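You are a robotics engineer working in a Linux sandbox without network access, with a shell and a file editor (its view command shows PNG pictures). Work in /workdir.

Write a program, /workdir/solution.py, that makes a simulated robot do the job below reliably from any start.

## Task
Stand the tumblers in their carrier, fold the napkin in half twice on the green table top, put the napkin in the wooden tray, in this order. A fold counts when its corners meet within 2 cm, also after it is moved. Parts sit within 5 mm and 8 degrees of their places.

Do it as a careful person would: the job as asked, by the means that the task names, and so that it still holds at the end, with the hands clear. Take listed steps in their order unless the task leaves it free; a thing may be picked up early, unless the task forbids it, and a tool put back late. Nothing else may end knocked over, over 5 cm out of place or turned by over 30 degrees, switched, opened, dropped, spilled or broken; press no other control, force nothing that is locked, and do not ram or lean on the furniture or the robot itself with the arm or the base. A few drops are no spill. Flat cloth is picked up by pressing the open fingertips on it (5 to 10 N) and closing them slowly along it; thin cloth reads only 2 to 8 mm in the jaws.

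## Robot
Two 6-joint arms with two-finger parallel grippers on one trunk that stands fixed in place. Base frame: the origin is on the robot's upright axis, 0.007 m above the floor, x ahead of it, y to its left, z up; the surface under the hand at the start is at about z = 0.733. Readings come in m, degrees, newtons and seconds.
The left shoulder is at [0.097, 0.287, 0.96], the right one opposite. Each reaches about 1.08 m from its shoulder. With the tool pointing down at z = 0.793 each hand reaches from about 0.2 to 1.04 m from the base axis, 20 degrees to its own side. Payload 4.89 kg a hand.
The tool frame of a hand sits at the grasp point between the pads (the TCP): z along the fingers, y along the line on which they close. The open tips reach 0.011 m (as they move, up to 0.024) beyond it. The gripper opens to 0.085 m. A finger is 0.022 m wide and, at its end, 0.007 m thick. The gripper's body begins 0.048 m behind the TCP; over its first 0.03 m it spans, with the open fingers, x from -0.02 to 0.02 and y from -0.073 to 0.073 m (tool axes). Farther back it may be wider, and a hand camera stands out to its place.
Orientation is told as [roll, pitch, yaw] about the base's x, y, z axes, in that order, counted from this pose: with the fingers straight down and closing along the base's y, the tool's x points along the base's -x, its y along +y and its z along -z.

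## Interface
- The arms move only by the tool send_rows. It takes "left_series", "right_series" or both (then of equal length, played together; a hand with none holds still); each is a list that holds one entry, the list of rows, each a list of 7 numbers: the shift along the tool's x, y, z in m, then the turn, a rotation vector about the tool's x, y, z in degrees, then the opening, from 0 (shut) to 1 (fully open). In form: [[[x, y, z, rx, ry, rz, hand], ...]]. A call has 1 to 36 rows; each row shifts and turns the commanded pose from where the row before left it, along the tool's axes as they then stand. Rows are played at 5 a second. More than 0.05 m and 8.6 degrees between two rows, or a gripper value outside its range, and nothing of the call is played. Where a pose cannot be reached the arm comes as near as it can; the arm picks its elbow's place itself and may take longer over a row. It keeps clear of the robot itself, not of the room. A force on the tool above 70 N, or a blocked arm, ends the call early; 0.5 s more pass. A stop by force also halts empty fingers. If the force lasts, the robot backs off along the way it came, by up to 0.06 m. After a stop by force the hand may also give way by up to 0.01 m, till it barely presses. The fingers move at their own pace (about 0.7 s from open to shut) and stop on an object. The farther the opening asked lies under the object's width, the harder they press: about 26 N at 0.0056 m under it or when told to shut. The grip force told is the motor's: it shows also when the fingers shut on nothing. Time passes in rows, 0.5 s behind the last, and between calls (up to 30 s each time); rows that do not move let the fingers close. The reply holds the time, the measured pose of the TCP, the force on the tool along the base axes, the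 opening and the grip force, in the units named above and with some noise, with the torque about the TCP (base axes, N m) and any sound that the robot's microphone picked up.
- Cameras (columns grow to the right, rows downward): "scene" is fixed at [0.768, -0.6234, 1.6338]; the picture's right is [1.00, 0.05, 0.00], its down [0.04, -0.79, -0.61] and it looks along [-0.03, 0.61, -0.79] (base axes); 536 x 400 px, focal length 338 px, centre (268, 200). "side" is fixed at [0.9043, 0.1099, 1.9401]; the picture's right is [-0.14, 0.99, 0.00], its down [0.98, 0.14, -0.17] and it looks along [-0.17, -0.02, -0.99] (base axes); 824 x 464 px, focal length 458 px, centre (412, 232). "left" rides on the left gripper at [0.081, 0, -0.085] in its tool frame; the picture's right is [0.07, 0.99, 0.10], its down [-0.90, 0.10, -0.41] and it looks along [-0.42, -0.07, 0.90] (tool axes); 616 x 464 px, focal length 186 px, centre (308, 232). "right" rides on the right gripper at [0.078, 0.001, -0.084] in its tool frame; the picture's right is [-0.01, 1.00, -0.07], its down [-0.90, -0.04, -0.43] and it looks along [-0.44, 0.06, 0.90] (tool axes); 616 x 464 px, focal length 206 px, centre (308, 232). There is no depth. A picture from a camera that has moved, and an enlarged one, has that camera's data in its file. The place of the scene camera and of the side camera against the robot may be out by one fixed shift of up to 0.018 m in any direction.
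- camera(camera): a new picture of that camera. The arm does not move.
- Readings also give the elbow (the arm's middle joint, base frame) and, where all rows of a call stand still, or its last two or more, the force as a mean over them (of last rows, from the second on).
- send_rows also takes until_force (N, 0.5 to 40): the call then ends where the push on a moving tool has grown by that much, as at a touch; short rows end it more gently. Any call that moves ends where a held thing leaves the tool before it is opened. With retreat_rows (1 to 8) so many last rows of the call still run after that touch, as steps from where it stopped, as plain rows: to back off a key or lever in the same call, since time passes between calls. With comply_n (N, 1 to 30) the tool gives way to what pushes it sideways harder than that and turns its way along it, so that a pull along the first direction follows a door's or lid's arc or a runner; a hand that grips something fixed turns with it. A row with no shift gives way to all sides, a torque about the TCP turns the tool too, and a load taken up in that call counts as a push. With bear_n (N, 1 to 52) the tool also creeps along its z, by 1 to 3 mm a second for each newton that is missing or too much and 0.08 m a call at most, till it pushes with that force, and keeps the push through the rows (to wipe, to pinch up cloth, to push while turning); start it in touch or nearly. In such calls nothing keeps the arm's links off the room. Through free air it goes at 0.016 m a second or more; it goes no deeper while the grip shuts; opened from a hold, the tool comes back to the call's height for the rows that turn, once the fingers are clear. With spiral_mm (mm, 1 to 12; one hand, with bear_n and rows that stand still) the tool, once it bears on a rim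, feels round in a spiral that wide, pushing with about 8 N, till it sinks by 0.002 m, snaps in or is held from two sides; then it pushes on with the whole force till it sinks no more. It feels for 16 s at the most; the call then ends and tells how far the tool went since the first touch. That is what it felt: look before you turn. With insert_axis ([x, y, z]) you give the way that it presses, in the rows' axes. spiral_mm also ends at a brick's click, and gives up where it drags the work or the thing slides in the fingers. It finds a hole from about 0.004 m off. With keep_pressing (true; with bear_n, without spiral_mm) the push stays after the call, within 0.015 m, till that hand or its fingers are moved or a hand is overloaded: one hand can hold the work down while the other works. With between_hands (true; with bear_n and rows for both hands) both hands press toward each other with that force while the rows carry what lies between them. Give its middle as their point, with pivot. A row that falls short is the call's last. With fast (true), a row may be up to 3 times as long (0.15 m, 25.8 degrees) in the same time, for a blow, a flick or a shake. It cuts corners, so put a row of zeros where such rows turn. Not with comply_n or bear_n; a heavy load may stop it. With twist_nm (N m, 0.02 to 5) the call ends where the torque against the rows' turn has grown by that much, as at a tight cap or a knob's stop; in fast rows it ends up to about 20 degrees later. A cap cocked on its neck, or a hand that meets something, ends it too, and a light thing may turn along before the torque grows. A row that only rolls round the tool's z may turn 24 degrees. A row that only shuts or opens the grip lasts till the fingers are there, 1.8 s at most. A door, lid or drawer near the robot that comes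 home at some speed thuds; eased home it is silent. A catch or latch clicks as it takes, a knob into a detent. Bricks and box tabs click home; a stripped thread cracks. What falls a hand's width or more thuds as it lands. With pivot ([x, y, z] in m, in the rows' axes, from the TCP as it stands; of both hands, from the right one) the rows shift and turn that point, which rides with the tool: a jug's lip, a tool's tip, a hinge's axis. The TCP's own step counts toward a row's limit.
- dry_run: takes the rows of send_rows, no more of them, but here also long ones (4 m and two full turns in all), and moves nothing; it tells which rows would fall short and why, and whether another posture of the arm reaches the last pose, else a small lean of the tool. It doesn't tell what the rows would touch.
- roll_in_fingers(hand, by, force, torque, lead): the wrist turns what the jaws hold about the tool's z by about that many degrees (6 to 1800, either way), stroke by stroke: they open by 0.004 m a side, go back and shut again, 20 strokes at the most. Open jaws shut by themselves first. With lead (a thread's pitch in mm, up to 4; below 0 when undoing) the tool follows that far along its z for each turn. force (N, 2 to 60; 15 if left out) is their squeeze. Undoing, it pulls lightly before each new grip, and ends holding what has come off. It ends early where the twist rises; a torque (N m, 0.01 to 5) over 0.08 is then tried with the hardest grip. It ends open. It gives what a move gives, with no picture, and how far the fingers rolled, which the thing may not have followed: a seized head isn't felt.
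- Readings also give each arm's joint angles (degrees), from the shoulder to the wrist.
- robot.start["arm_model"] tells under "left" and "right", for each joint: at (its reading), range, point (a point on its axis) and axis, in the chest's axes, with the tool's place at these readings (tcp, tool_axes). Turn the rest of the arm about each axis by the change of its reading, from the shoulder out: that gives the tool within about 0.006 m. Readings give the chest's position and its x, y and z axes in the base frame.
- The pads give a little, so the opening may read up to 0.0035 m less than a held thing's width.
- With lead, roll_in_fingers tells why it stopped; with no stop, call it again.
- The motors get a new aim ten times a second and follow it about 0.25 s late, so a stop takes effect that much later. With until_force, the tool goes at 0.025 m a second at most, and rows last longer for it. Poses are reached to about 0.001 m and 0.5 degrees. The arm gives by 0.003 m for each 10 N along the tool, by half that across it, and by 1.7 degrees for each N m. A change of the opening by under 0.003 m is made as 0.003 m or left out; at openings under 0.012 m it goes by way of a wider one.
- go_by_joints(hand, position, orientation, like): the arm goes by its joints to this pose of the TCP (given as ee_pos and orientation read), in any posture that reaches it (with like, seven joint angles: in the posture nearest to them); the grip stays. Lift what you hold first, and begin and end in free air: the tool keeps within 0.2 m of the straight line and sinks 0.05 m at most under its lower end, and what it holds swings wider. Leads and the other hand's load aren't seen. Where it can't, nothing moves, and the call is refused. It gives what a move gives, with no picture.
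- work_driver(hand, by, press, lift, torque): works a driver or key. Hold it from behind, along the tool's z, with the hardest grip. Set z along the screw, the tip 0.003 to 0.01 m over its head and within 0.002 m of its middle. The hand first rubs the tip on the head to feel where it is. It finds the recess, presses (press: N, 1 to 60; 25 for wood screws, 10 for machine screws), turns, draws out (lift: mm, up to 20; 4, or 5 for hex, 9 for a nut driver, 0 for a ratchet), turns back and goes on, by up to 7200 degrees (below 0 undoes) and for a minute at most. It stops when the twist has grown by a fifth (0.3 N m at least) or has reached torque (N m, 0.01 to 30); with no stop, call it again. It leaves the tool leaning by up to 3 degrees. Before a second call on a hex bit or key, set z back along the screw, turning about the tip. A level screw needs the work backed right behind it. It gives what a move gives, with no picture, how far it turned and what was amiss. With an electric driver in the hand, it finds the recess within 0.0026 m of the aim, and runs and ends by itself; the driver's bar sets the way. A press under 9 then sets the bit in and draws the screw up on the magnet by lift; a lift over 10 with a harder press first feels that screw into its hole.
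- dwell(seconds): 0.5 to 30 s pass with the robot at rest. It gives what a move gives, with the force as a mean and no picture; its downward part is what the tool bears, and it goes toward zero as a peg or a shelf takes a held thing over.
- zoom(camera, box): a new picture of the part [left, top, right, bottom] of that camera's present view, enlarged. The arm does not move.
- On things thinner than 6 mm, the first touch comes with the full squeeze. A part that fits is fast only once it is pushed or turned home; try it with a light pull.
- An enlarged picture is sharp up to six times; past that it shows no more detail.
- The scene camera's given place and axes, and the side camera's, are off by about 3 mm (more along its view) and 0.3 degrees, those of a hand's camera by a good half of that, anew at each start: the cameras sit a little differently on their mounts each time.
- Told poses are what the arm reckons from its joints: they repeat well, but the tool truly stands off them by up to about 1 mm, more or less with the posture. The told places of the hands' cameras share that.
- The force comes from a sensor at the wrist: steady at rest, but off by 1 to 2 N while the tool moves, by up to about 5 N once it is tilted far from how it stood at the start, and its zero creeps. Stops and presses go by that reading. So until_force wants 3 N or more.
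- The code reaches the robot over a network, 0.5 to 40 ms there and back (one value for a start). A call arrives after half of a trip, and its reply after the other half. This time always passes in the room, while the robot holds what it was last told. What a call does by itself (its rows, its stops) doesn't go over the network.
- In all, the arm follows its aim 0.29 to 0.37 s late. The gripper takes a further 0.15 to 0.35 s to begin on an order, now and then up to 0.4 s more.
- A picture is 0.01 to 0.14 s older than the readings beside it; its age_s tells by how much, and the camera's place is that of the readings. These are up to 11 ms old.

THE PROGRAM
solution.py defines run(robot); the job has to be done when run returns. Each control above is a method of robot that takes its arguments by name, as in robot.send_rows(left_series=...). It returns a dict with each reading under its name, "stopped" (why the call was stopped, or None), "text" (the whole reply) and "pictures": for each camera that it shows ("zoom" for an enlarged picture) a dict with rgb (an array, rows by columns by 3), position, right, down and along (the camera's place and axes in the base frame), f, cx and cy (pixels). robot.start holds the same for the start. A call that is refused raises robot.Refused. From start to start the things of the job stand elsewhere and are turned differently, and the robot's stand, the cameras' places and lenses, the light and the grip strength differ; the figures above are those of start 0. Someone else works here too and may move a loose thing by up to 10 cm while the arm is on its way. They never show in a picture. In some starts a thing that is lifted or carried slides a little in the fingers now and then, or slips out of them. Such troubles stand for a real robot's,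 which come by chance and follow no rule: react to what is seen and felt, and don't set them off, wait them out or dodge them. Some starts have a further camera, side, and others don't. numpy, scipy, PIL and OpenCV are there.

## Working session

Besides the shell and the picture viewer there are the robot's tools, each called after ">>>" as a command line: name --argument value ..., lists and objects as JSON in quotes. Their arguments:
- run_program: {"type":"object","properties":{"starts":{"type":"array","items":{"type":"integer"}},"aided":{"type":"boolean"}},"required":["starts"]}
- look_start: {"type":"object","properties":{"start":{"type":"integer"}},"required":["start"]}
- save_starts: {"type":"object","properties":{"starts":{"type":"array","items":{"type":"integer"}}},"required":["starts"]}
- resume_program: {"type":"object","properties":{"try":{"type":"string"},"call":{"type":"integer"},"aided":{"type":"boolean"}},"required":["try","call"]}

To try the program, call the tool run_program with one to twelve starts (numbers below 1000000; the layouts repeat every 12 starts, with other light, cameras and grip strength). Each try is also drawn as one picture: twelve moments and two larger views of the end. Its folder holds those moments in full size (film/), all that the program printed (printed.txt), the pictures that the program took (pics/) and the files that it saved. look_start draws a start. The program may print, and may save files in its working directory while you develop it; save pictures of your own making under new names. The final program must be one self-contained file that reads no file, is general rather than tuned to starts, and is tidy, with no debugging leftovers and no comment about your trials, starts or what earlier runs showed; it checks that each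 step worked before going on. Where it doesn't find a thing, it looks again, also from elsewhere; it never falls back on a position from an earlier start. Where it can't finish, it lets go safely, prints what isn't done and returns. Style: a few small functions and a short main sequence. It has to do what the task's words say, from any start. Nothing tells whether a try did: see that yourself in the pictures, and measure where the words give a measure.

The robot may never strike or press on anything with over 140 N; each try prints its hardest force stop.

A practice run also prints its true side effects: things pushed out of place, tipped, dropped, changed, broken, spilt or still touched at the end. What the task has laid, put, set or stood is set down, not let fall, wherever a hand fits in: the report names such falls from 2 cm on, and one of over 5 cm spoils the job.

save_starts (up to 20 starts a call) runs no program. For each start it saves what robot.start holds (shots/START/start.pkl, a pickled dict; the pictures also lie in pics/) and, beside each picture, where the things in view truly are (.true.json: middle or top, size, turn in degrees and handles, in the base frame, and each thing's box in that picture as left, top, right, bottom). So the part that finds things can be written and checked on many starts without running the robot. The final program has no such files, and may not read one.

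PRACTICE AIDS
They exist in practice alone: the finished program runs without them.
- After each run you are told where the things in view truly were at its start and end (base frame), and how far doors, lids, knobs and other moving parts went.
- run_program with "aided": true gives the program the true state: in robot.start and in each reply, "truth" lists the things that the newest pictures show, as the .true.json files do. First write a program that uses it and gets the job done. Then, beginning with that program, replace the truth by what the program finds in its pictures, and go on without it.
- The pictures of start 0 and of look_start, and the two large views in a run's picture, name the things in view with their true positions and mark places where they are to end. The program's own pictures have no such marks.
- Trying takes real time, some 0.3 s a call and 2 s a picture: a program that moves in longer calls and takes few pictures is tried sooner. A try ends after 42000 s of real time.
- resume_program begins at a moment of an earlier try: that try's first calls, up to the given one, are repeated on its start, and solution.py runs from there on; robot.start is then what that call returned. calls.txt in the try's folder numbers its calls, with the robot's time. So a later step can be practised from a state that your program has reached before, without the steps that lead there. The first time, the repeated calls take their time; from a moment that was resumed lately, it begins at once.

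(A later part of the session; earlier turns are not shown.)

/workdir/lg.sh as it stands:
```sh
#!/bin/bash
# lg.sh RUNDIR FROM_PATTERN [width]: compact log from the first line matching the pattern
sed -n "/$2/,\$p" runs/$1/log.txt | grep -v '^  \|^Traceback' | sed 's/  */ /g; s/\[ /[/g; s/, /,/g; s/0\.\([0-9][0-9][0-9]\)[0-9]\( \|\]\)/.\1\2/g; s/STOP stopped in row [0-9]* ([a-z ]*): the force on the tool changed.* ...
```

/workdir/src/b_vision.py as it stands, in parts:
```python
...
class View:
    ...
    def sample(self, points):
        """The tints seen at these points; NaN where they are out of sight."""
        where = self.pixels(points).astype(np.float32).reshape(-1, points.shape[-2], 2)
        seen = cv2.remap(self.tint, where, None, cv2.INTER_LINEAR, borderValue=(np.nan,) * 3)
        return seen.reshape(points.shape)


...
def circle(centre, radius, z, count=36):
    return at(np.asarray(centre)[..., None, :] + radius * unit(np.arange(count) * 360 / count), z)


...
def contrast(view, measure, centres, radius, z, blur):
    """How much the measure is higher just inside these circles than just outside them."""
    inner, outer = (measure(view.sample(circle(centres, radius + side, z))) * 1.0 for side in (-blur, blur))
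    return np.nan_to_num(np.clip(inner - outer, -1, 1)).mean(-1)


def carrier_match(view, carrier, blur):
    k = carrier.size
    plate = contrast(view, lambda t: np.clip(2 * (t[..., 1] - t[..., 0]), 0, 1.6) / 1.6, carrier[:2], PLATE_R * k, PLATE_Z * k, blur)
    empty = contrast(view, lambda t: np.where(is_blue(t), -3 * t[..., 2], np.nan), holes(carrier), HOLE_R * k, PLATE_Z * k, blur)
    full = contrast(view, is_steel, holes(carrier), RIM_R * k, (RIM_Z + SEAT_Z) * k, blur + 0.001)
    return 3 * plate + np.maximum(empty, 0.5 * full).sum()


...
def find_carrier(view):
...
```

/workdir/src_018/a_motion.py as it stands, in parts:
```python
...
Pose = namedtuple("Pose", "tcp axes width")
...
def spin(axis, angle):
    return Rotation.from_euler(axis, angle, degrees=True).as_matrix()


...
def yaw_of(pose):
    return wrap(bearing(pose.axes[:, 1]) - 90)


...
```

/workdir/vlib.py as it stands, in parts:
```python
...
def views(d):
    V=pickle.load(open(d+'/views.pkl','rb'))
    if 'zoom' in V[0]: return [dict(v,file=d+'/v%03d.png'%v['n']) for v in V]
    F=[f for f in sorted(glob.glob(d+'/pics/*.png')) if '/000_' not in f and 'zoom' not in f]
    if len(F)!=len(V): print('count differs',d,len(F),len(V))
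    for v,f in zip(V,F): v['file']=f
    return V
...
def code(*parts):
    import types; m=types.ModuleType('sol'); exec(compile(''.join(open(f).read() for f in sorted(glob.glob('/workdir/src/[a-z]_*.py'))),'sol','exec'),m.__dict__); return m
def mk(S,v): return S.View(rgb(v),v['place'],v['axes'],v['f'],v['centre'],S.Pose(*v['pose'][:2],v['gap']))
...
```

```bash
cd /workdir && cat src/b_vision.py src/c_table.py
```

```text
# ---------------------------------------------------------------- seeing

def hand_boxes(width):
    """One half (y > 0) of the hand as boxes in tool axes; the first five show in its camera."""
    w, t = width / 2, tip_reach(width)
    return np.array([
        [[-0.011, w, t - 0.04], [0.011, w + 0.008, t]],
        [[-0.011, w, t - 0.04], [0.011, w + 0.016, t - 0.024]],
        [[-0.02, w - 0.012, -0.07], [0.02, w + 0.013, t - 0.039]],
        [[-0.014, w, -0.07], [0.014, w + 0.031, t - 0.04]],
        [[-0.02, 0, -0.078], [0.02, 0.073, -0.048]],
        [[0, 0, -0.13], [0.11, 0.045, -0.062]],
        [[-0.07, 0, -0.2], [0.045, 0.07, -0.085]],
    ])


class View:
    """A picture as tints: red, blue and brightness, each relative to the table's green."""

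    def __init__(self, rgb, place, axes, f, centre, pose):
        self.place, self.axes, self.f, self.centre = place, axes, f, np.array(centre)
        logs = np.log(cv2.GaussianBlur(rgb.astype(np.float32), (0, 0), 0.7) + 4)
        self.tint = np.dstack([logs[..., 0] - logs[..., 1], logs[..., 2] - logs[..., 1], logs.mean(2)])
        hidden = np.zeros(rgb.shape[:2], np.uint8)
        for box in hand_boxes(pose.width)[:5]:
            for side in (1, -1):
                corners = np.array(np.meshgrid(*box.T)).reshape(3, -1).T * [1, side, 1]
                outline = self.pixels(pose.tcp + corners @ pose.axes.T).clip(-4000, 4000)
                cv2.fillConvexPoly(hidden, cv2.convexHull(outline.astype(np.int32)), 1)
        self.tint[ndimage.binary_dilation(hidden, iterations=5)] = np.nan
        top = self.sample(at(grid([0.3, place[1]], [0.3, 0.4], 0.008), 0))
        green = top[(top[..., 0] + top[..., 1] < -0.15) & (top[..., 1] < -0.03) & (top[..., 0] < 0.12)]
        self.tint -= np.median(green, 0) if len(green) else np.nan

    def pixels(self, points):
        rays = (points - self.place) @ self.axes.T
        return self.centre - 0.5 + self.f * rays[..., :2] / np.maximum(rays[..., 2:], 1e-3)

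    def sample(self, points):
        """The tints seen at these points; NaN where they are out of sight."""
        where = self.pixels(points).astype(np.float32).reshape(-1, points.shape[-2], 2)
        seen = cv2.remap(self.tint, where, None, cv2.INTER_LINEAR, borderValue=(np.nan,) * 3)
        return seen.reshape(points.shape)


def grid(centre, half, cell):
    spans = [np.arange(c - h, c + h, cell) for c, h in zip(centre, np.broadcast_to(half, 2))]
    return np.stack(np.meshgrid(*spans, indexing="ij"), -1)


def circle(centre, radius, z, count=36):
    return at(np.asarray(centre)[..., None, :] + radius * unit(np.arange(count) * 360 / count), z)


def is_green(tint):
    return (abs(tint[..., 0]) < 0.2) & (tint[..., 0] + tint[..., 1] < 0.25)


def is_steel(tint):
    return (abs(tint[..., 0] + tint[..., 1] - 0.52) < 0.25) & (abs(tint[..., 0] - tint[..., 1]) < 0.17)


def is_blue(tint):
    return tint[..., 1] - tint[..., 0] > 0.4


def is_warm(tint):
    return (tint[..., 0] > 0.3) & (tint[..., 0] - tint[..., 1] > 0.1)


def largest(mask, weight=None):
    """The connected part of the mask that holds the most weight."""
    labels, count = ndimage.label(mask)
    if not count:
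        return mask
    return labels == 1 + np.argmax(ndimage.sum(mask if weight is None else weight, labels, range(1, count + 1)))


def find_edge(view):
    """The point of the table's near edge that lies abreast of the camera."""
    cells = grid([0, view.place[1]], [0.16, 0.4], 0.001)[:, ::8]
    tint = view.sample(at(cells, 0))
    top = ndimage.binary_opening(is_green(tint), np.ones((12, 1)))
    first, columns = top.argmax(0), np.arange(top.shape[1])
    points = cells[first, columns][(first > 8) & is_warm(tint[first - 8, columns])]
    if len(points) < 20:
        return None
    fit = optimize.least_squares(lambda line: np.polyval(line, points[:, 1]) - points[:, 0],
                                 [0, np.median(points[:, 0])], loss="soft_l1", f_scale=0.001)
    return np.array([np.polyval(fit.x, view.place[1]), view.place[1]])


# Proportions of the tea set for a carrier 0.2 m wide; its real size is measured.
PLATE_R, PLATE_Z, HOLE_R, RING_R, SEAT_Z, KNOB_Z = 0.1, 0.028, 0.0263, 0.066, 0.004, 0.119
RIM_R, RIM_Z, FOOT_R, LYING = 0.0275, 0.071, 0.021, 86
ROUND = unit(np.arange(0, 360, 10))

Carrier = namedtuple("Carrier", "x y turn size")
Tumbler = namedtuple("Tumbler", "place tilt mouth")
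TeaSet = namedtuple("TeaSet", "carrier free loose places view")


def holes(carrier):
    return np.array(carrier[:2]) + RING_R * carrier.size * unit(carrier.turn + np.arange(0, 360, 60))


def contrast(view, measure, centres, radius, z, blur):
    """How much the measure is higher just inside these circles than just outside them."""
    inner, outer = (measure(view.sample(circle(centres, radius + side, z))) * 1.0 for side in (-blur, blur))
    return np.nan_to_num(np.clip(inner - outer, -1, 1)).mean(-1)


def carrier_match(view, carrier, blur):
    k = carrier.size
    plate = contrast(view, lambda t: np.clip(2 * (t[..., 1] - t[..., 0]), 0, 1.6) / 1.6, carrier[:2], PLATE_R * k, PLATE_Z * k, blur)
    empty = contrast(view, lambda t: np.where(is_blue(t), -3 * t[..., 2], np.nan), holes(carrier), HOLE_R * k, PLATE_Z * k, blur)
    full = contrast(view, is_steel, holes(carrier), RIM_R * k, (RIM_Z + SEAT_Z) * k, blur + 0.001)
    return 3 * plate + np.maximum(empty, 0.5 * full).sum()


def stencil(outline):
    """Weights that add up what lies inside an outline (in cells) and take off what lies just round it."""
    reach = int(1.25 * abs(outline).max()) + 1
    inner, outer = (cv2.fillConvexPoly(np.zeros((2 * reach + 1,) * 2), np.int32(16 * (scale * outline + reach)), 1, shift=4).T
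                    for scale in (0.98, 1.25))
    return inner / inner.sum() - (outer - inner) / (outer - inner).sum()


def find_shapes(view, test, cells, shapes, least):
    """Yield middle and number of the level shapes (outline, height) that pass the colour test, the clearest first."""
    cell = cells[1, 0, 0] - cells[0, 0, 0]
    tints = {z: view.sample(at(cells, z)) for z in {z for _, z in shapes}}
    passed = {z: np.where(np.isnan(tint[..., 0]), 0.4, test(tint)) for z, tint in tints.items()}
    matches = np.array([cv2.filter2D(passed[z], -1, stencil(outline / cell), borderType=cv2.BORDER_CONSTANT)
                        for outline, z in shapes]).reshape(len(shapes), -1)
    cells = cells.reshape(-1, 2)
    which, where = np.nonzero(matches > least)
    sights = (cells[where] - view.place[:2]) / (1 - np.array([z for _, z in shapes])[which, None] / view.place[2])
    scores = matches[which, where]
    while scores.any():
        i = scores.argmax()
        yield cells[where[i]], which[i]
        scores[np.linalg.norm(sights - sights[i], axis=1) < 0.045] = 0


def find_tumblers(view, size, cells):
    """The tumblers, be they upright, upside down or on their side."""
    mouths = range(0, 360, 10)
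    flank = np.array([[1, RIM_R], [-1, FOOT_R], [-1, -FOOT_R], [1, -RIM_R]]) * [RIM_Z / 2, 0.85] * size
    shapes = [(ROUND * radius * size, RIM_Z * size) for radius in (RIM_R, FOOT_R)]
    shapes += [(flank @ unit(np.array([mouth, mouth + 90])), 0.035 * size) for mouth in mouths]
    ways = [(0, 0), (180, 0)] + [(LYING, mouth) for mouth in mouths]
    return [Tumbler(place, *ways[i]) for place, i in find_shapes(view, is_steel, cells, shapes, 0.55)]


def bare_room(view, cells):
    """How far each cell lies from anything that is not the bare table top."""
    bare = np.pad(ndimage.median_filter(is_green(view.sample(at(cells, 0))), 3), 1)
    return ndimage.distance_transform_edt(bare)[1:-1, 1:-1] * (cells[1, 0, 0] - cells[0, 0, 0])


def find_carrier(view):
    cells = grid([0.33, view.place[1]], [0.33, 0.6], 0.003)
    guesses = [Carrier(*centre, turn, size) for size in (0.85, 0.93, 1.01, 1.1, 1.2)
               for centre, _ in islice(find_shapes(view, is_blue, cells, [(ROUND * PLATE_R * size, PLATE_Z)], 0.2), 1)
               for turn in range(0, 60, 5)]
    if not guesses:
        return None
    carrier = max(guesses, key=lambda guess: carrier_match(view, guess, 0.007))
    for blur in (0.007, 0.004, 0.002):
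        simplex = np.array(carrier) + np.eye(5, 4) * blur * [1, 1, 800, 8]
        fit = optimize.minimize(lambda c: -carrier_match(view, Carrier(*c), blur), carrier, method="Nelder-Mead",
                                options={"initial_simplex": simplex, "maxfev": 120})
        carrier = Carrier(*fit.x)
    return carrier if -fit.fun > 2 else None


def near(places, place, within):
    return [other for other in places if np.linalg.norm(other - place) < within]


def find_tea_set(view):
    """The carrier, its open holes, the tumblers still to go in and the places of all tumblers."""
    carrier = find_carrier(view)
    if carrier is None:
        return None
    cells = grid([0.3, carrier.y - 0.1], [0.32, 0.6], 0.002)
    table = cv2.convexHull(np.float32([*cells[largest(bare_room(view, cells) > 0.004)], *holes(carrier)]))
    tumblers = [tumbler for tumbler in find_tumblers(view, carrier.size, cells)
                if cv2.pointPolygonTest(table, tuple(tumbler.place), True) > -0.005]
    upright = [tumbler.place for tumbler in tumblers if not tumbler.tilt]
    free = [hole for hole in holes(carrier) if not near(upright, hole, 0.008)]
    loose = [tumbler for tumbler in tumblers if tumbler.tilt or not near(holes(carrier), tumbler.place, 0.008)]
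    return TeaSet(carrier, free, loose[:len(free)], [tumbler.place for tumbler in tumblers], view) if loose or not free else None


def redness(tint):
    return np.nan_to_num(tint[..., 0] + 0.6 * tint[..., 1])


def cloth_mask(tint, cells, floor=0.0, fringe=8):
    """The reddest thing in sight: its checks, with the pale lines between and round them."""
    red, off_table = redness(tint), cells[..., 0] < 0.003
    reddest = np.percentile(np.append(red[(red > 0.6) & ~off_table], 0.9), 92)
    checks = ndimage.binary_opening(red > np.maximum(0.66 * reddest, off_table * (reddest + floor) / 2))
    between = ndimage.binary_closing(checks, np.ones((11, 11)))
    around = (ndimage.distance_transform_edt(~checks) < fringe) & is_warm(tint) & ~off_table
    return largest(ndimage.binary_fill_holes(between | around), checks) & checks.any()


def find_napkin(view, cells=None, fringe=8):
    """The points that the napkin covers, on the table top and a little beyond its edge."""
    if cells is None:
        cells = grid([0.26, view.place[1]], [0.34, 0.7], 0.002)
    floor = redness(view.sample(at(grid([-0.045, view.place[1]], [0.02, 0.3], 0.005), 0)))
    cloth = cloth_mask(view.sample(at(cells, 0.003)), cells, np.percentile(floor, 70), fringe)
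    return cells[cloth] if cloth.sum() > 150 else None


def find_lane(view):
    """The y, as near the robot's middle as may be, at which there is room to turn the napkin."""
    cells = grid([0.19, view.place[1]], [0.13, 0.6], 0.002)
    tint = view.sample(at(cells, 0.003))
    clear = (is_green(tint) | ndimage.binary_dilation(cloth_mask(tint, cells), iterations=2)).mean(0) > 0.9
    room = ndimage.distance_transform_edt(np.pad(clear, 1))[1:-1] * 0.002
    return cells[0, np.argmax(np.minimum(room, 0.215) - 0.01 * abs(cells[0, :, 1])), 1] if room.max() > 0.16 else None


TRAY_Z = 0.02

Square = namedtuple("Square", "centre turn sides")


def frame_round(points):
    """The rectangle round the points that lies along most of their outline."""
    hull = cv2.convexHull(points.astype(np.float32))[:, 0].astype(float)
    edges = (hull - np.roll(hull, 1, 0)).T
    turns = np.arange(-45, 45, 0.25)
    votes = np.exp(-(wrap(turns[:, None] - bearing(edges), 90) / 5) ** 2) @ np.hypot(*edges)
    axes = unit(turns[votes.argmax()] + np.array([0, 90]))
    low, high = (hull @ axes.T).min(0), (hull @ axes.T).max(0)
    return Square((low + high) / 2 @ axes, turns[votes.argmax()], high - low)


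def corner(points, turn, signs):
    """The outermost corner on the side given by the signs of two axes, turned by turn."""
    axes = unit(turn + np.array([0, 90])) * np.array(signs)[:, None]
    out = points @ axes.T
    close = np.linalg.norm(out - out[out.sum(1).argmax()], axis=1) < 0.025
    return out[close].max(0) @ axes


def find_tray(view):
    cells = grid([0.303, view.place[1]], [0.3, 0.6], 0.002)
    tint = view.sample(at(cells, TRAY_Z))
    wood = is_warm(tint) & ~ndimage.binary_dilation(cloth_mask(tint, cells, fringe=0), iterations=2)
    wood = largest(ndimage.binary_opening(wood, np.ones((5, 5))))
    tray = frame_round(cells[wood]) if wood.sum() > 2000 else None
    return tray if tray and tray.sides.min() > max(0.18, 0.92 * tray.sides.max()) else None


# ---------------------------------------------------------------- the table

CAMERA = np.array([0.08, 0.0, -0.083])


def vantage(rig, hand, target, height):
    """A pose in reach from which the hand's camera sees the target as steeply as it can."""
    yaw = np.clip(bearing(np.subtract(target, rig.local([0.06, 0.42 * SIDE[hand], 0])[:2])), -15, 15)
    for lean in range(-8, 45, 2):
        axes, ray = attitude(yaw, lean), attitude(yaw, lean + 8)[:, 2]
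        pose = Pose(at(target, 0) + ray * height / ray[2] - axes @ CAMERA, axes, OPEN)
        if rig.reaches(hand, pose):
            break
    return pose


def seek(rig, hand, find, target, height, what):
    """Look for a thing from above the target and, failing that, more widely from other places."""
    for offset, higher, spread in (([0, 0], 0, 0.7), ([0.08, -0.1], 0.05, 1), ([-0.04, 0.12], 0.05, 1)):
        place = np.add(target, offset)
        pose = vantage(rig, hand, place, height + higher)
        rig.travel(hand, pose._replace(width=rig.width[hand]) if rig.holds(hand) else pose)
        found = find(rig.look(hand, place, spread * (height + higher)))
        if found is not None:
            return found
    raise Trouble(f"the {what} is not to be seen")


def park(rig, *hands):
    rig.rise(hands, 0.18)
    rig.go({hand: Pose(at(rig.local([0.5, 0.42 * SIDE[hand], 0])[:2], 0.25), attitude(0), OPEN) for hand in hands})


def see_edge(rig, yaw, height):
    """One point of the near edge from each hand's camera, held straight above it."""
    axes = attitude(yaw)
    rig.go({hand: Pose(np.array([0.02, 0.33 * side, height]) - axes @ CAMERA, axes, OPEN) for hand, side in SIDE.items()})
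    found = [find_edge(rig.look(hand)) for hand in SIDE]
    if any(point is None for point in found):
        raise Trouble("the table's edge is not to be seen")
    return np.array(found)


def set_edge(rig, left, right):
    rig.origin = rig.origin + rig.axes @ at((left + right) / 2, 0)
    rig.axes = rig.axes @ spin("z", bearing(left - right) - 90)


def touch_table(rig, hand):
    """Feel for the height of the top at the barest spot near the edge."""
    view = rig.look(hand)
    cells = grid([0.1, view.place[1]], [0.15, 0.35], 0.005)
    spot = tips(at(cells.reshape(-1, 2)[bare_room(view, cells).argmax()], 0), attitude(0), 0)
    rig.go({hand: shifted(spot, UP * 0.16)}, {hand: shifted(spot, UP * 0.04)})
    if rig.move({hand: shifted(spot, UP * -0.04)}, step=0.003, until_force=3):
        raise Trouble("the table top is not to be felt")
    rig.origin = rig.origin + UP * (rig.pose(hand).tcp - spot.tcp)
    rig.rise([hand], 0.16)


def find_table(rig):
    """Move the frame onto the table and learn how far each camera sits off its told place."""
    set_edge(rig, *see_edge(rig, 0, 0.45))
    touch_table(rig, "right")
    turned, ahead, opposed = (see_edge(rig, yaw, 0.27) for yaw in (90, 0, -90))
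    edge = (turned + opposed) / 2
    for i, hand in enumerate(SIDE):
        rig.camera_error[hand] = rig.camera_error[hand] + [edge[i, 0] - ahead[i, 0], opposed[i, 0] - edge[i, 0], 0]
    set_edge(rig, *edge)
```

```bash
cd /workdir && cat runs/020_start198/printed.txt; ./lg.sh 020_start198 "#20 " 230 | head -75
```

```text
Looking again, because the tumbler did not go into its hole.
Looking again, because a hand did not get to its place.
Looking again, because the tumbler did not go into its hole.
Looking again, because the tumbler did not go into its hole.
Not done, because the tumbler did not go into its hole: the tumblers, the folds, the napkin in the tray.
#20 LOOK left persist stand_tumbler seek 
#21 LOOK left persist stand_tumbler seek 
#22 t32.6 stand_tumbler/pick_tumbler/travel l [.165 .471 .126] F[-0.6,-0.2,-0.4] w.080 
#23 LOOK left persist stand_tumbler pick_tumbler 
#24 t33.7 persist/stand_tumbler/pick_tumbler l [.161 .470 .107] F[-0.4,0.5,-0.5] w.080 
#25 t36.0 persist/stand_tumbler/pick_tumbler {'until_force': 6} l [.161 .470 .068] F[-0.6,0.1,0.1] w.080 
#26 t37.7 pick_tumbler/shut_on/grip l [.161 .470 .068] F[-0.7,-0.1,0.3] w.059 
#27 t39.6 stand_tumbler/pick_tumbler/lift l [0.161 0.47 .173] F[-0.6,-0.1,-0.9] w.059 
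#28 t44.1 stand_tumbler/seat_tumbler/carry l [.477 .397 .177] F[-0.5,0.4,-1.0] w.059 
#29 LOOK left persist stand_tumbler seat_tumbler 
#30 t45.5 stand_tumbler/seat_tumbler/lower l [.477 .397 .127] F[-0.4,-0.1,-0.6] w.059 
#31 t48.7 stand_tumbler/seat_tumbler/lower {'until_force': 5} l [.476 .397 .072] F[-0.4,-0.7,0.7] w.059 TOUCH
#32 t50.4 seat_tumbler/release/grip l [.476 .398 .072] F[-0.5,-0.1,0.0] w.066 
#33 t52.1 stand_tumbler/seat_tumbler/release l [.476 0.398 .162] F[-0.7,-0.1,-0.7] w.066 
#34 t54.9 stand_tumbler/seek/travel l [.222 .363 .500] F[0.0,-0.3,-0.8] w.084 
#35 LOOK left persist stand_tumbler seek 
#36 LOOK left persist stand_tumbler seek 
#37 t58.7 stand_tumbler/pick_tumbler/travel l [.185 .294 .124] F[1.4,-0.5,0.3] w.080 
#38 LOOK left persist stand_tumbler pick_tumbler 
#39 t59.7 persist/stand_tumbler/pick_tumbler l [.183 .293 0.108 ] F[1.3,-0.6,0.3] w.080 
#40 t61.7 persist/stand_tumbler/pick_tumbler {'until_force': 6} l [.184 .292 .076] F[1.1,-0.6,0.5] w.080 
#41 t63.2 pick_tumbler/shut_on/grip l [.184 .293 .076] F[1.2,-0.4,0.8] w.059 
#42 t65.1 stand_tumbler/pick_tumbler/lift l [.184 .293 0.182 ] F[0.6,-0.8,-0.9] w.059 
#43 t69.3 stand_tumbler/seat_tumbler/carry l [.466 .330 .188] F[0.2,-0.2,-0.3] w.059 
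#44 LOOK left persist stand_tumbler seat_tumbler 
#45 t73.7 seat_tumbler/seek/travel l [.417 .370 .252] F[-0.4,-0.2,-1.0] w.059 
#46 LOOK left stand_tumbler seat_tumbler seek 
#47 LOOK left stand_tumbler seat_tumbler seek 
#48 t78.8 stand_tumbler/seat_tumbler/carry l [.467 .326 .185] F[-0.4,-0.4,-0.6] w.059 
#49 t80.1 stand_tumbler/seat_tumbler/lower l [.467 .326 0.137 ] F[0.3,0.0,-0.2] w.059 
#50 t82.3 stand_tumbler/seat_tumbler/lower {'until_force': 5} l [.467 .327 .108] F[-0.9,0.4,0.6] w.059 TOUCH
#51 t83.4 persist/stand_tumbler/rise l [.467 .327 .181] F[0.3,-0.5,-0.6] w.059 
#52 t88.1 persist/stand_tumbler/carry l [.170 .560 .182] F[1.0,-0.3,-0.5] w.058 
#53 t89.5 persist/stand_tumbler/lower l [.170 .559 .132] F[1.1,-0.6,-0.6] w.058 
#54 t92.8 persist/stand_tumbler/lower {'until_force': 5} l [.170 .560 0.07 ] F[1.1,-0.4,-0.8] w.058 
#55 t94.5 stand_tumbler/release/grip l [.170 .560 0.07 ] F[1.2,-0.3,0.1] w.079 
#56 t96.2 persist/stand_tumbler/release l [.170 .559 .159] F[1.1,-0.4,0.1] w.079 
NOTE TROUBLE the tumbler did not go into its hole
#57 t97.5 persist/free_hands/grip l [.170 .559 .159] F[1.1,-0.5,0.1] w.085 
#58 t98.4 persist/free_hands/rise l [0.17 .559 .180] F[1.3,-0.7,-0.1] w.085 
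#59 t99.3 persist/free_hands/grip r [-.098 -.413 .249] F[-0.3,0.5,0.7] w.085 
#60 t100.2 persist/free_hands/rise r [-.098 -.413 .249] F[-0.3,0.8,0.9] w.085 
#61 t103.1 stand_tumbler/seek/travel l [.222 .361 .498] F[-0.4,-0.1,-0.5] w.085 
#62 LOOK left persist stand_tumbler seek 
#63 LOOK left persist stand_tumbler seek 
#64 t106.8 stand_tumbler/pick_tumbler/travel l [.198 .196 .126] F[0.8,-0.7,0.2] w.080 
#65 LOOK left persist stand_tumbler pick_tumbler 
#66 t107.9 persist/stand_tumbler/pick_tumbler l [.195 .194 .107] F[1.0,-0.4,0.4] w.080 
#67 t109.8 persist/stand_tumbler/pick_tumbler {'until_force': 6} l [0.196 .195 .076] F[0.9,-0.6,0.0] w.080 
#68 t111.5 pick_tumbler/shut_on/grip l [.196 .195 .077] F[1.1,-0.7,0.6] w.059 
#69 t113.4 stand_tumbler/pick_tumbler/lift l [.196 .194 .182] F[1.1,-0.8,-1.1] w.059 
#70 t117.3 stand_tumbler/seat_tumbler/carry l [0.467 .328 .185] F[-0.6,-0.2,-0.4] w.059 
#71 LOOK left persist stand_tumbler seat_tumbler 
#72 t119.1 seat_tumbler/seek/travel l [.439 .337 .198] F[0.1,-0.3,-0.7] w.059 ['left hand out of reach,approached as far as the arm can: row 5 (row 5: joint 3 at its end (1 is at the shoulder); short by 0.006 m and 7.0 degrees)']
#73 t120.7 seat_tumbler/seek/travel {'until_force': 10} l [.433 .342 .206] F[0.1,-0.2,-0.6] w.059 ['left hand out of reach,approached as far as the arm can: row 3 (row 3: joint 3 at its end (1 is at the shoulder); short by 0.005 m
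#74 t121.6 persist/stand_tumbler/rise l [.418 .342 .206] F[-0.3,-0.2,-0.7] w.059 
#75 t126.3 persist/stand_tumbler/carry l [.150 .480 .181] F[1.0,-0.8,-0.8] w.059 
#76 t127.6 persist/stand_tumbler/lower l [.150 .481 .132] F[0.9,-0.6,-0.3] w.059 
#77 t130.9 persist/stand_tumbler/lower {'until_force': 5} l [.149 .481 .076] F[1.0,-0.8,-0.4] w.059 TOUCH
#78 t132.4 stand_tumbler/release/grip l [.149 .481 .077] F[0.8,-0.7,-0.2] w.080 
#79 t134.2 persist/stand_tumbler/release l [.149 .481 .167] F[1.1,-0.5,-0.2] w.080 
NOTE TROUBLE a hand did not get to its place
#80 t135.3 persist/free_hands/grip l [.149 .481 .167] F[1.1,-0.3,-0.4] w.085 
#81 t136.2 persist/free_hands/rise l [.149 .481 .179] F[0.5,-0.4,0.0] w.085 
#82 t137.1 persist/free_hands/grip r [-.098 -.413 .249] F[-0.3,0.2,1.2] w.085 
#83 t138.0 persist/free_hands/rise r [-.098 -.413 .249] F[0.0,0.1,1.1] w.085 
#84 t140.6 stand_tumbler/seek/travel l [.220 .361 .499] F[-0.1,-0.1,-0.3] w.085 
#85 LOOK left persist stand_tumbler seek 
#86 LOOK left persist stand_tumbler seek 
#87 t144.4 stand_tumbler/pick_tumbler/travel l [.152 .482 .124] F[0.9,-0.2,-0.1] w.080 
#88 LOOK left persist stand_tumbler pick_tumbler 
#89 t145.5 persist/stand_tumbler/pick_tumbler l [.149 .481 .107] F[0.8,-0.2,0.1] w.080 
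#90 t147.4 persist/stand_tumbler/pick_tumbler {'until_force': 6} l [0.149 .481 .077] F[1.1,-0.2,-0.1] w.080 
#91 t149.1 pick_tumbler/shut_on/grip l [.149 .481 .077] F[1.5,-0.3,0.9] w.059 
#92 t151.0 stand_tumbler/pick_tumbler/lift l [.149 .481 .182] F[0.9,0.0,-1.0] w.059 
```

View /workdir/runs/020_start198/film.png

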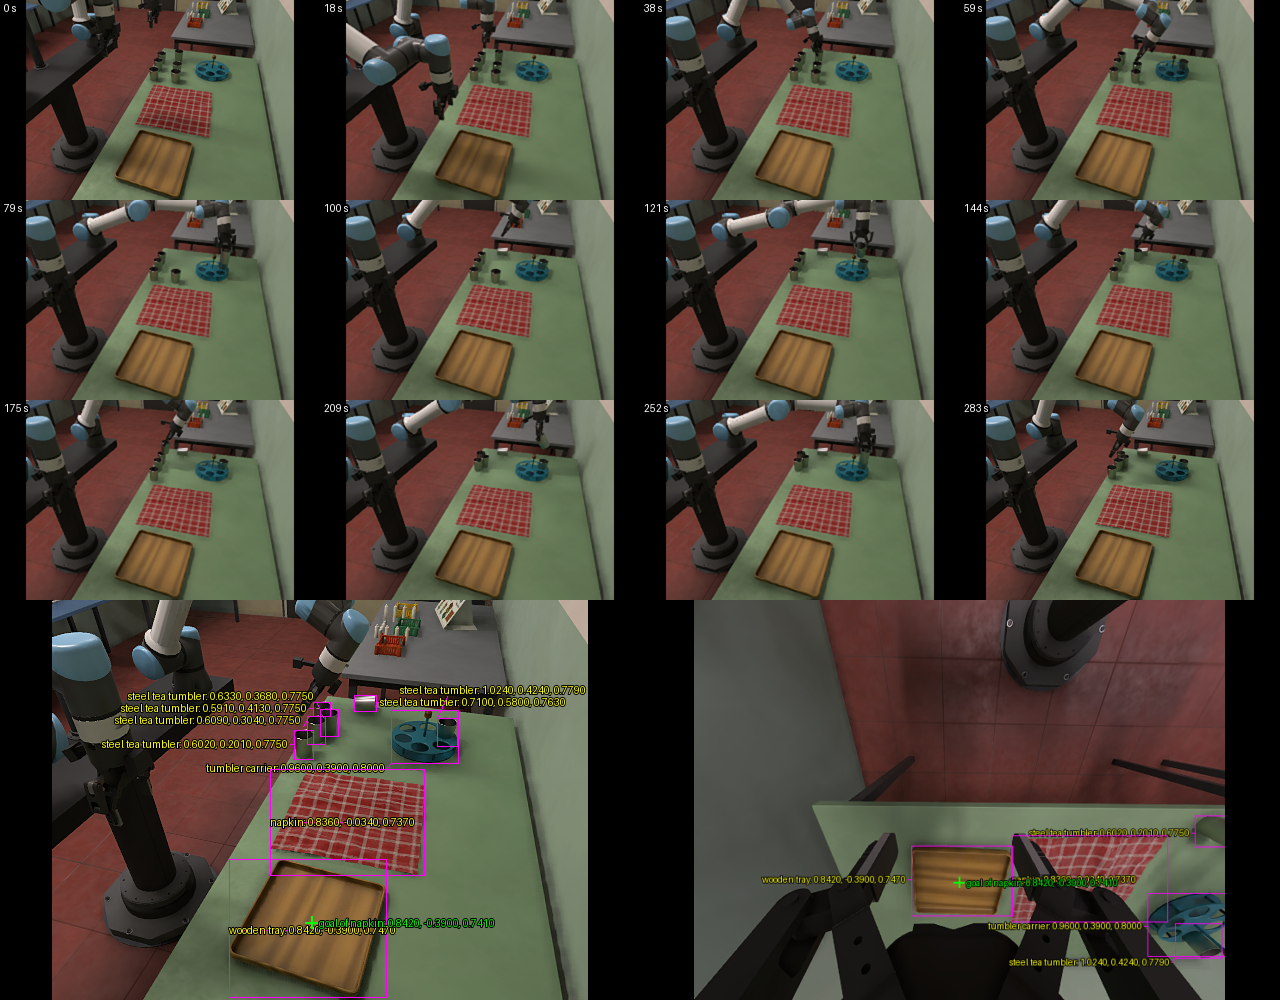

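```bash
cd /workdir && cat vlib.py && python3 - <<'E'
from vlib import *
import numpy as np
np.set_printoptions(precision=4,suppress=True,linewidth=200)
S=code()
for v in views('020_start198'):
    if v['n']<20: continue
    V=mk(S,v); c=v['truth']['tumbler carrier']
    est=S.find_carrier(V) if v['zoom'] else None
    print(v['n'],v['who'][-2:],v['zoom'],c and (c[0]['centre'],round(c[0]['yaw'],1)), None if est is None else (np.array(est), round(S.carrier_match(V,est,0.002),2)))
E
```

```text
import numpy as np, cv2, json, glob, pickle
np.set_printoptions(precision=4,suppress=True,linewidth=200)
def load(f):
    f=f.replace('.png','').replace('.json','')
    d=json.load(open(f+'.json')); d={k:(np.array(v) if isinstance(v,list) else v) for k,v in d.items()}
    d['rgb']=cv2.imread(f+'.png')[:,:,::-1].copy(); return d
def proj(pic,P):
    d=np.asarray(P,float)-pic['position']; z=d@pic['along']
    return np.stack([pic['cx']+pic['f']*(d@pic['right'])/z-0.5,pic['cy']+pic['f']*(d@pic['down'])/z-0.5],-1)
def rect(pic,c,z,half,res):
    n=int(2*half/res); a=(np.arange(n)-n/2+.5)*res
    X,Y=np.meshgrid(c[0]+a,c[1]+a,indexing='ij')
    uv=proj(pic,np.stack([X,Y,np.full_like(X,z)],-1)).astype(np.float32)
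    return cv2.remap(pic['rgb'],uv[...,0],uv[...,1],cv2.INTER_CUBIC)
def truth(s):
    out={}
    for f in sorted(glob.glob('shots/%d/pics/*.true.json'%s)):
        for t in json.load(open(f))['things']:
            k=(t['name'],tuple(t.get('centre',t.get('top'))))
            out[k]=t
    return list(out.values())
def named(T,n): return [t for t in T if t['name']==n]
def views(d):
    V=pickle.load(open(d+'/views.pkl','rb'))
    if 'zoom' in V[0]: return [dict(v,file=d+'/v%03d.png'%v['n']) for v in V]
    F=[f for f in sorted(glob.glob(d+'/pics/*.png')) if '/000_' not in f and 'zoom' not in f]
    if len(F)!=len(V): print('count differs',d,len(F),len(V))
    for v,f in zip(V,F): v['file']=f
    return V
def rgb(v): return cv2.imread(v['file'])[:,:,::-1].copy()
def code(*parts):
    import types; m=types.ModuleType('sol'); exec(compile(''.join(open(f).read() for f in sorted(glob.glob('/workdir/src/[a-z]_*.py'))),'sol','exec'),m.__dict__); return m
def mk(S,v): return S.View(rgb(v),v['place'],v['axes'],v['f'],v['centre'],S.Pose(*v['pose'][:2],v['gap']))
def shotview(S,s,h):
    d=pickle.load(open('/workdir/shots/%d/start.pkl'%s,'rb')); T=truth(s); tb=named(T,'green table top')[0]
    class R: start=d; camera=staticmethod(lambda camera:d)
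    rig=S.Rig(R); rig.axes=S.spin('z',tb['yaw']+90); rig.origin=tb['top']-rig.axes[:,0]*0.36
    return rig,rig.look(h),T,d['pictures'][h]['rgb']Traceback (most recent call last):
  File "<stdin>", line 5, in <module>
  File "/workdir/vlib.py", line 24, in views
    V=pickle.load(open(d+'/views.pkl','rb'))
                  ~~~~^^^^^^^^^^^^^^^^^^^^^
FileNotFoundError: [Errno 2] No such file or directory: '020_start198/views.pkl'
```

```bash
cd /workdir && python3 - <<'E'
from vlib import *
S=code()
for v in views('runs/020_start198'):
    if v['n']<20: continue
    V=mk(S,v); c=v['truth']['tumbler carrier']
    est=S.find_carrier(V) if v['zoom'] else None
    if est is None: continue
    print(v['n'],v['who'][-2:],c and (c[0]['centre'],round(c[0]['yaw']%60,1), c[0].get('size')), (np.array(est), round(S.carrier_match(V,est,0.002),2)))
E
python3 - <<'E'
import cv2,numpy as np
ims=[cv2.imread('/workdir/runs/020_start198/v%03d.png'%n) for n in (21,36,44,47)]
ims=[cv2.resize(i,(616,int(616*i.shape[0]/i.shape[1]))) for i in ims]
H=max(i.shape[0] for i in ims); ims=[np.pad(i,((0,H-i.shape[0]),(0,0),(0,0))) for i in ims]
cv2.imwrite('/workdir/v/a.png',np.vstack([np.hstack(ims[:2]),np.hstack(ims[2:])]))
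E
```

```text
21 ['stand_tumbler', 'seek'] (array([0.408 , 0.3679, 0.0639]), np.float64(24.7), [0.216, 0.216, 0.128]) (array([ 0.4095,  0.3698, 24.5163,  1.0871]), np.float64(5.8))
36 ['stand_tumbler', 'seek'] (array([0.408 , 0.3679, 0.0639]), np.float64(24.7), [0.216, 0.216, 0.128]) (array([ 0.4091,  0.3698, 24.8851,  1.0852]), np.float64(5.56))
47 ['seat_tumbler', 'seek'] (array([0.408 , 0.3679, 0.0639]), np.float64(24.7), [0.216, 0.216, 0.128]) (array([ 0.409 ,  0.3687, 24.2377,  1.0899]), np.float64(7.52))
63 ['stand_tumbler', 'seek'] (array([0.408 , 0.3689, 0.0639]), np.float64(24.7), [0.216, 0.216, 0.128]) (array([ 0.4083,  0.3708, 24.6287,  1.0868]), np.float64(5.62))
86 ['stand_tumbler', 'seek'] (array([0.408 , 0.3689, 0.0639]), np.float64(24.7), [0.216, 0.216, 0.128]) (array([ 0.4087,  0.3706, 24.3813,  1.0867]), np.float64(5.65))
97 ['seat_tumbler', 'seek'] (array([0.408 , 0.3689, 0.0639]), np.float64(24.7), [0.216, 0.216, 0.128]) (array([ 0.4079,  0.3694, 24.0387,  1.0898]), np.float64(7.49))
113 ['stand_tumbler', 'seek'] (array([0.408 , 0.3689, 0.0639]), np.float64(24.7), [0.216, 0.216, 0.128]) (array([ 0.4084,  0.3707, 24.4961,  1.0869]), np.float64(5.6))
124 ['seat_tumbler', 'seek'] (array([0.408 , 0.3689, 0.0639]), np.float64(24.7), [0.216, 0.216, 0.128]) (array([ 0.4082,  0.3694, 24.0372,  1.0912]), np.float64(7.49))
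140 ['stand_tumbler', 'seek'] (array([0.408 , 0.3689, 0.0639]), np.float64(24.7), [0.216, 0.216, 0.128]) (array([ 0.4083,  0.3711, 24.4523,  1.0833]), np.float64(5.6))
151 ['seat_tumbler', 'seek'] (array([0.408 , 0.3689, 0.0639]), np.float64(24.7), [0.216, 0.216, 0.128]) (array([ 0.4081,  0.3694, 24.0832,  1.091 ]), np.float64(7.52))
```

View /workdir/v/a.png

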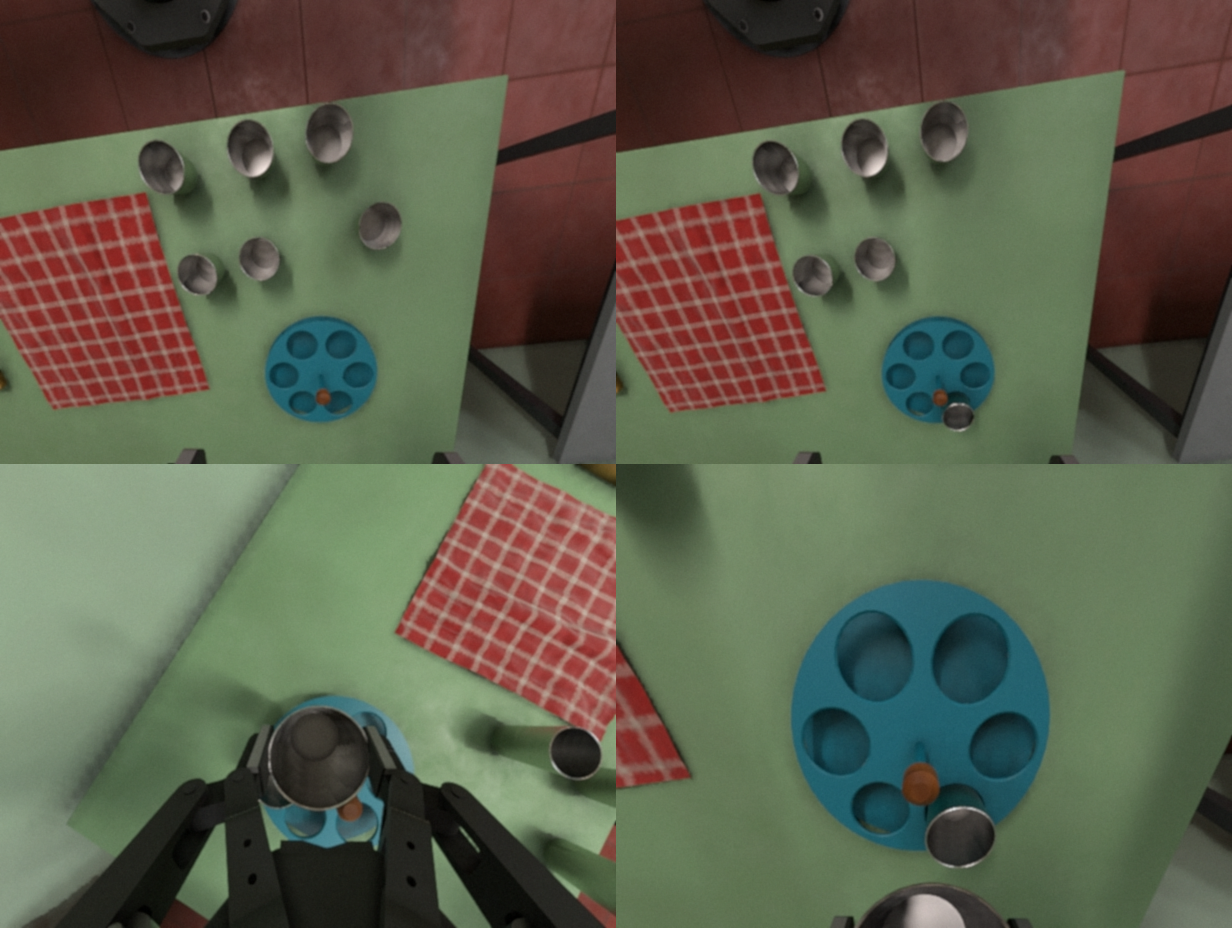

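```bash
cd /workdir && python3 - <<'E'
from vlib import *
S=code()
for v in views('runs/020_start198'):
    if v['n']<20 or 'seat_tumbler' not in v['who'] and 'pick_tumbler' not in v['who']: continue
    if v['zoom']: continue
    P=S.Pose(*v['pose']); T=v['truth']['steel tea tumbler']
    t=min(T,key=lambda t:np.linalg.norm(t['centre']-P.tcp))
    lean=np.degrees(np.arcsin((S.spin('z',-S.yaw_of(P))@P.axes)[0,2]))
    print(v['n'],v['who'][-1],P.tcp,'yaw %.0f lean %.0f'%(S.yaw_of(P),lean),{k:t[k] for k in t if k not in('name','box','size')})
E
grep -n "grip_force" runs/020_start198/calls.txt | head -3; sed -n 26,27p runs/020_start198/calls.txt | cut -c1-400
```

```text
23 pick_tumbler [0.1658 0.4715 0.1265] yaw -12 lean 20 {'centre': array([0.1605, 0.4705, 0.0389]), 'yaw': np.float64(-42.340317092615464), 'tilt': 0, 'foot_top_z': [0.736, 0.814]}
29 seat_tumbler [0.4778 0.3977 0.1776] yaw -24 lean 20 {'centre': array([0.4768, 0.3979, 0.1489]), 'yaw': np.float64(-54.340317092615464), 'tilt': 1, 'foot_top_z': [0.845, 0.924]}
38 pick_tumbler [0.1856 0.2945 0.1243] yaw 0 lean -30 {'centre': array([0.1842, 0.2928, 0.0389]), 'yaw': np.float64(-31.340317092615464), 'tilt': 0, 'foot_top_z': [0.736, 0.814]}
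44 seat_tumbler [0.4668 0.3306 0.1881] yaw 120 lean -30 {'centre': array([0.4669, 0.3304, 0.1509]), 'yaw': np.float64(88.65968290738454), 'tilt': 1, 'foot_top_z': [0.847, 0.926]}
46 seek [0.4178 0.3702 0.2521] yaw -5 lean 10 {'centre': array([0.442 , 0.3679, 0.2229]), 'yaw': np.float64(-43.340317092615464), 'tilt': 40, 'foot_top_z': [0.903, 1.015]}
65 pick_tumbler [0.1989 0.1961 0.1264] yaw -0 lean -30 {'centre': array([0.1965, 0.1939, 0.0389]), 'yaw': np.float64(-72.34031709261546), 'tilt': 0, 'foot_top_z': [0.736, 0.814]}
71 seat_tumbler [0.467  0.3289 0.1854] yaw 120 lean -30 {'centre': array([0.4668, 0.3284, 0.1469]), 'yaw': np.float64(46.659682907384536), 'tilt': 0, 'foot_top_z': [0.844, 0.922]}
88 pick_tumbler [0.1524 0.4825 0.1247] yaw -6 lean -30 {'centre': array([0.1491, 0.4811, 0.0389]), 'yaw': np.float64(-75.34031709261546), 'tilt': 0, 'foot_top_z': [0.736, 0.814]}
94 seat_tumbler [0.4668 0.3278 0.1858] yaw 120 lean -30 {'centre': array([0.4667, 0.3274, 0.1469]), 'yaw': np.float64(50.659682907384536), 'tilt': 0, 'foot_top_z': [0.844, 0.923]}
96 seek [0.4172 0.3715 0.252 ] yaw -5 lean 10 {'centre': array([0.4421, 0.3689, 0.2229]), 'yaw': np.float64(-78.34031709261546), 'tilt': 40, 'foot_top_z': [0.904, 1.013]}
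115 pick_tumbler [0.0619 0.1848 0.1251] yaw 0 lean -30 {'centre': array([0.0597, 0.1838, 0.0389]), 'yaw': np.float64(-139.34031709261546), 'tilt': 0, 'foot_top_z': [0.736, 0.814]}
121 seat_tumbler [0.4667 0.3287 0.1873] yaw 120 lean -30 {'centre': array([0.4668, 0.3284, 0.1489]), 'yaw': np.float64(-19.340317092615464), 'tilt': 0, 'foot_top_z': [0.846, 0.924]}
123 seek [0.418  0.3719 0.2524] yaw -5 lean 10 {'centre': array([0.4431, 0.3698, 0.2229]), 'yaw': np.float64(-136.34031709261546), 'tilt': 41, 'foot_top_z': [0.902, 1.016]}
142 pick_tumbler [0.1381 0.1878 0.1253] yaw -0 lean -30 {'centre': array([0.1378, 0.1833, 0.0389]), 'yaw': np.float64(-140.34031709261546), 'tilt': 0, 'foot_top_z': [0.736, 0.814]}
148 seat_tumbler [0.4664 0.3286 0.1868] yaw 120 lean -30 {'centre': array([0.4667, 0.3274, 0.1479]), 'yaw': np.float64(-20.340317092615464), 'tilt': 0, 'foot_top_z': [0.845, 0.924]}
150 seek [0.4178 0.3724 0.2521] yaw -5 lean 10 {'centre': array([0.4421, 0.3699, 0.2219]), 'yaw': np.float64(-138.34031709261546), 'tilt': 40, 'foot_top_z': [0.901, 1.015]}
26 37.7 s send_rows
27 39.6 s send_rows
```

```bash
cd /workdir && cat > hov.py <<'E'
from vlib import *
import sys,os
from multiprocessing import Pool
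S=code()
def one(d):
    out=[]; rng=np.random.default_rng(0); last=None
    if not os.path.exists(d+'/views.pkl'): return out
    for v in views(d):
        if 'zoom' not in v: return out
        if v['zoom'] and v['who'][-2]=='stand_tumbler': last=v
        if v['who'][-1]=='seat_tumbler' and last:
            c=S.find_carrier(mk(S,last)); V=mk(S,v); k=c.size
            def m(c):
                i,o=(V.sample(S.circle(c[:2],S.PLATE_R*k+s,S.PLATE_Z*k,72)) for s in (-0.004,0.004))
                vis=np.isfinite(i[...,0]+o[...,0])
                return S.carrier_match(V,c,0.004), S.contrast(V,S.is_blue,c[:2],S.PLATE_R*k,S.PLATE_Z*k,0.004), vis.mean()
            bad=np.array([m(c._replace(x=c.x+r*np.cos(a),y=c.y+r*np.sin(a))) for r in (0.015,0.03,0.05,0.066,0.1) for a in np.arange(0,6.28,0.4)])
            out.append((d,v['n'],*m(c),*bad.max(0)[:2],*np.percentile(bad,90,axis=0)[:2]))
    return out
R=sum(Pool(4).map(one,sorted(glob.glob('runs/01[4-9]_*')+glob.glob('runs/02*'))),[])
print(len(R))
for r in sorted(R,key=lambda r:r[2])[:14]: print(r[:2],np.round(r[2:],2))
A=np.array([r[2:] for r in R]); print(np.percentile(A,[0,1,5,50,95,100],axis=0).round(2)); print('margin',np.sort(A[:,0]-A[:,3])[:10])
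E
python3 hov.py
```

```text
169
('runs/020_start198', 148) [0.73 0.22 0.32 0.48 0.14 0.24 0.03]
('runs/020_start198', 71) [0.9  0.25 0.32 0.41 0.14 0.27 0.06]
('runs/020_start198', 44) [0.91 0.25 0.32 0.48 0.14 0.27 0.03]
('runs/020_start198', 121) [0.91 0.25 0.32 0.45 0.11 0.26 0.06]
('runs/020_start198', 94) [0.92 0.25 0.32 0.4  0.17 0.24 0.06]
('runs/018_start174', 44) [0.96 0.22 0.33 0.53 0.11 0.31 0.06]
('runs/018_start175', 29) [0.97 0.19 0.36 0.52 0.17 0.36 0.08]
('runs/020_start200', 44) [1.03 0.28 0.36 0.39 0.19 0.26 0.08]
('runs/019_start187', 29) [1.47 0.33 0.39 0.55 0.14 0.4  0.06]
('runs/018_start175', 48) [1.71 0.36 0.4  0.5  0.14 0.34 0.06]
('runs/019_start181', 29) [1.9  0.33 0.58 0.59 0.11 0.37 0.06]
('runs/019_start181', 48) [2.09 0.36 0.58 0.69 0.22 0.46 0.06]
('runs/018_start176', 44) [2.11 0.5  0.57 0.73 0.19 0.42 0.06]
('runs/017_start169', 29) [2.2  0.44 0.57 0.65 0.11 0.43 0.08]
[[0.73 0.14 0.32 0.39 0.08 0.24 0.03]
 [0.91 0.21 0.32 0.41 0.11 0.25 0.05]
 [1.57 0.28 0.39 0.54 0.11 0.37 0.06]
 [4.06 0.56 0.83 1.13 0.17 0.65 0.11]
 [6.15 0.75 1.   1.79 0.28 0.87 0.14]
 [7.16 0.92 1.   2.04 0.33 1.04 0.17]]
margin [0.2507 0.4299 0.4305 0.4448 0.4653 0.4914 0.5235 0.6365 0.9269 1.2114]
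```

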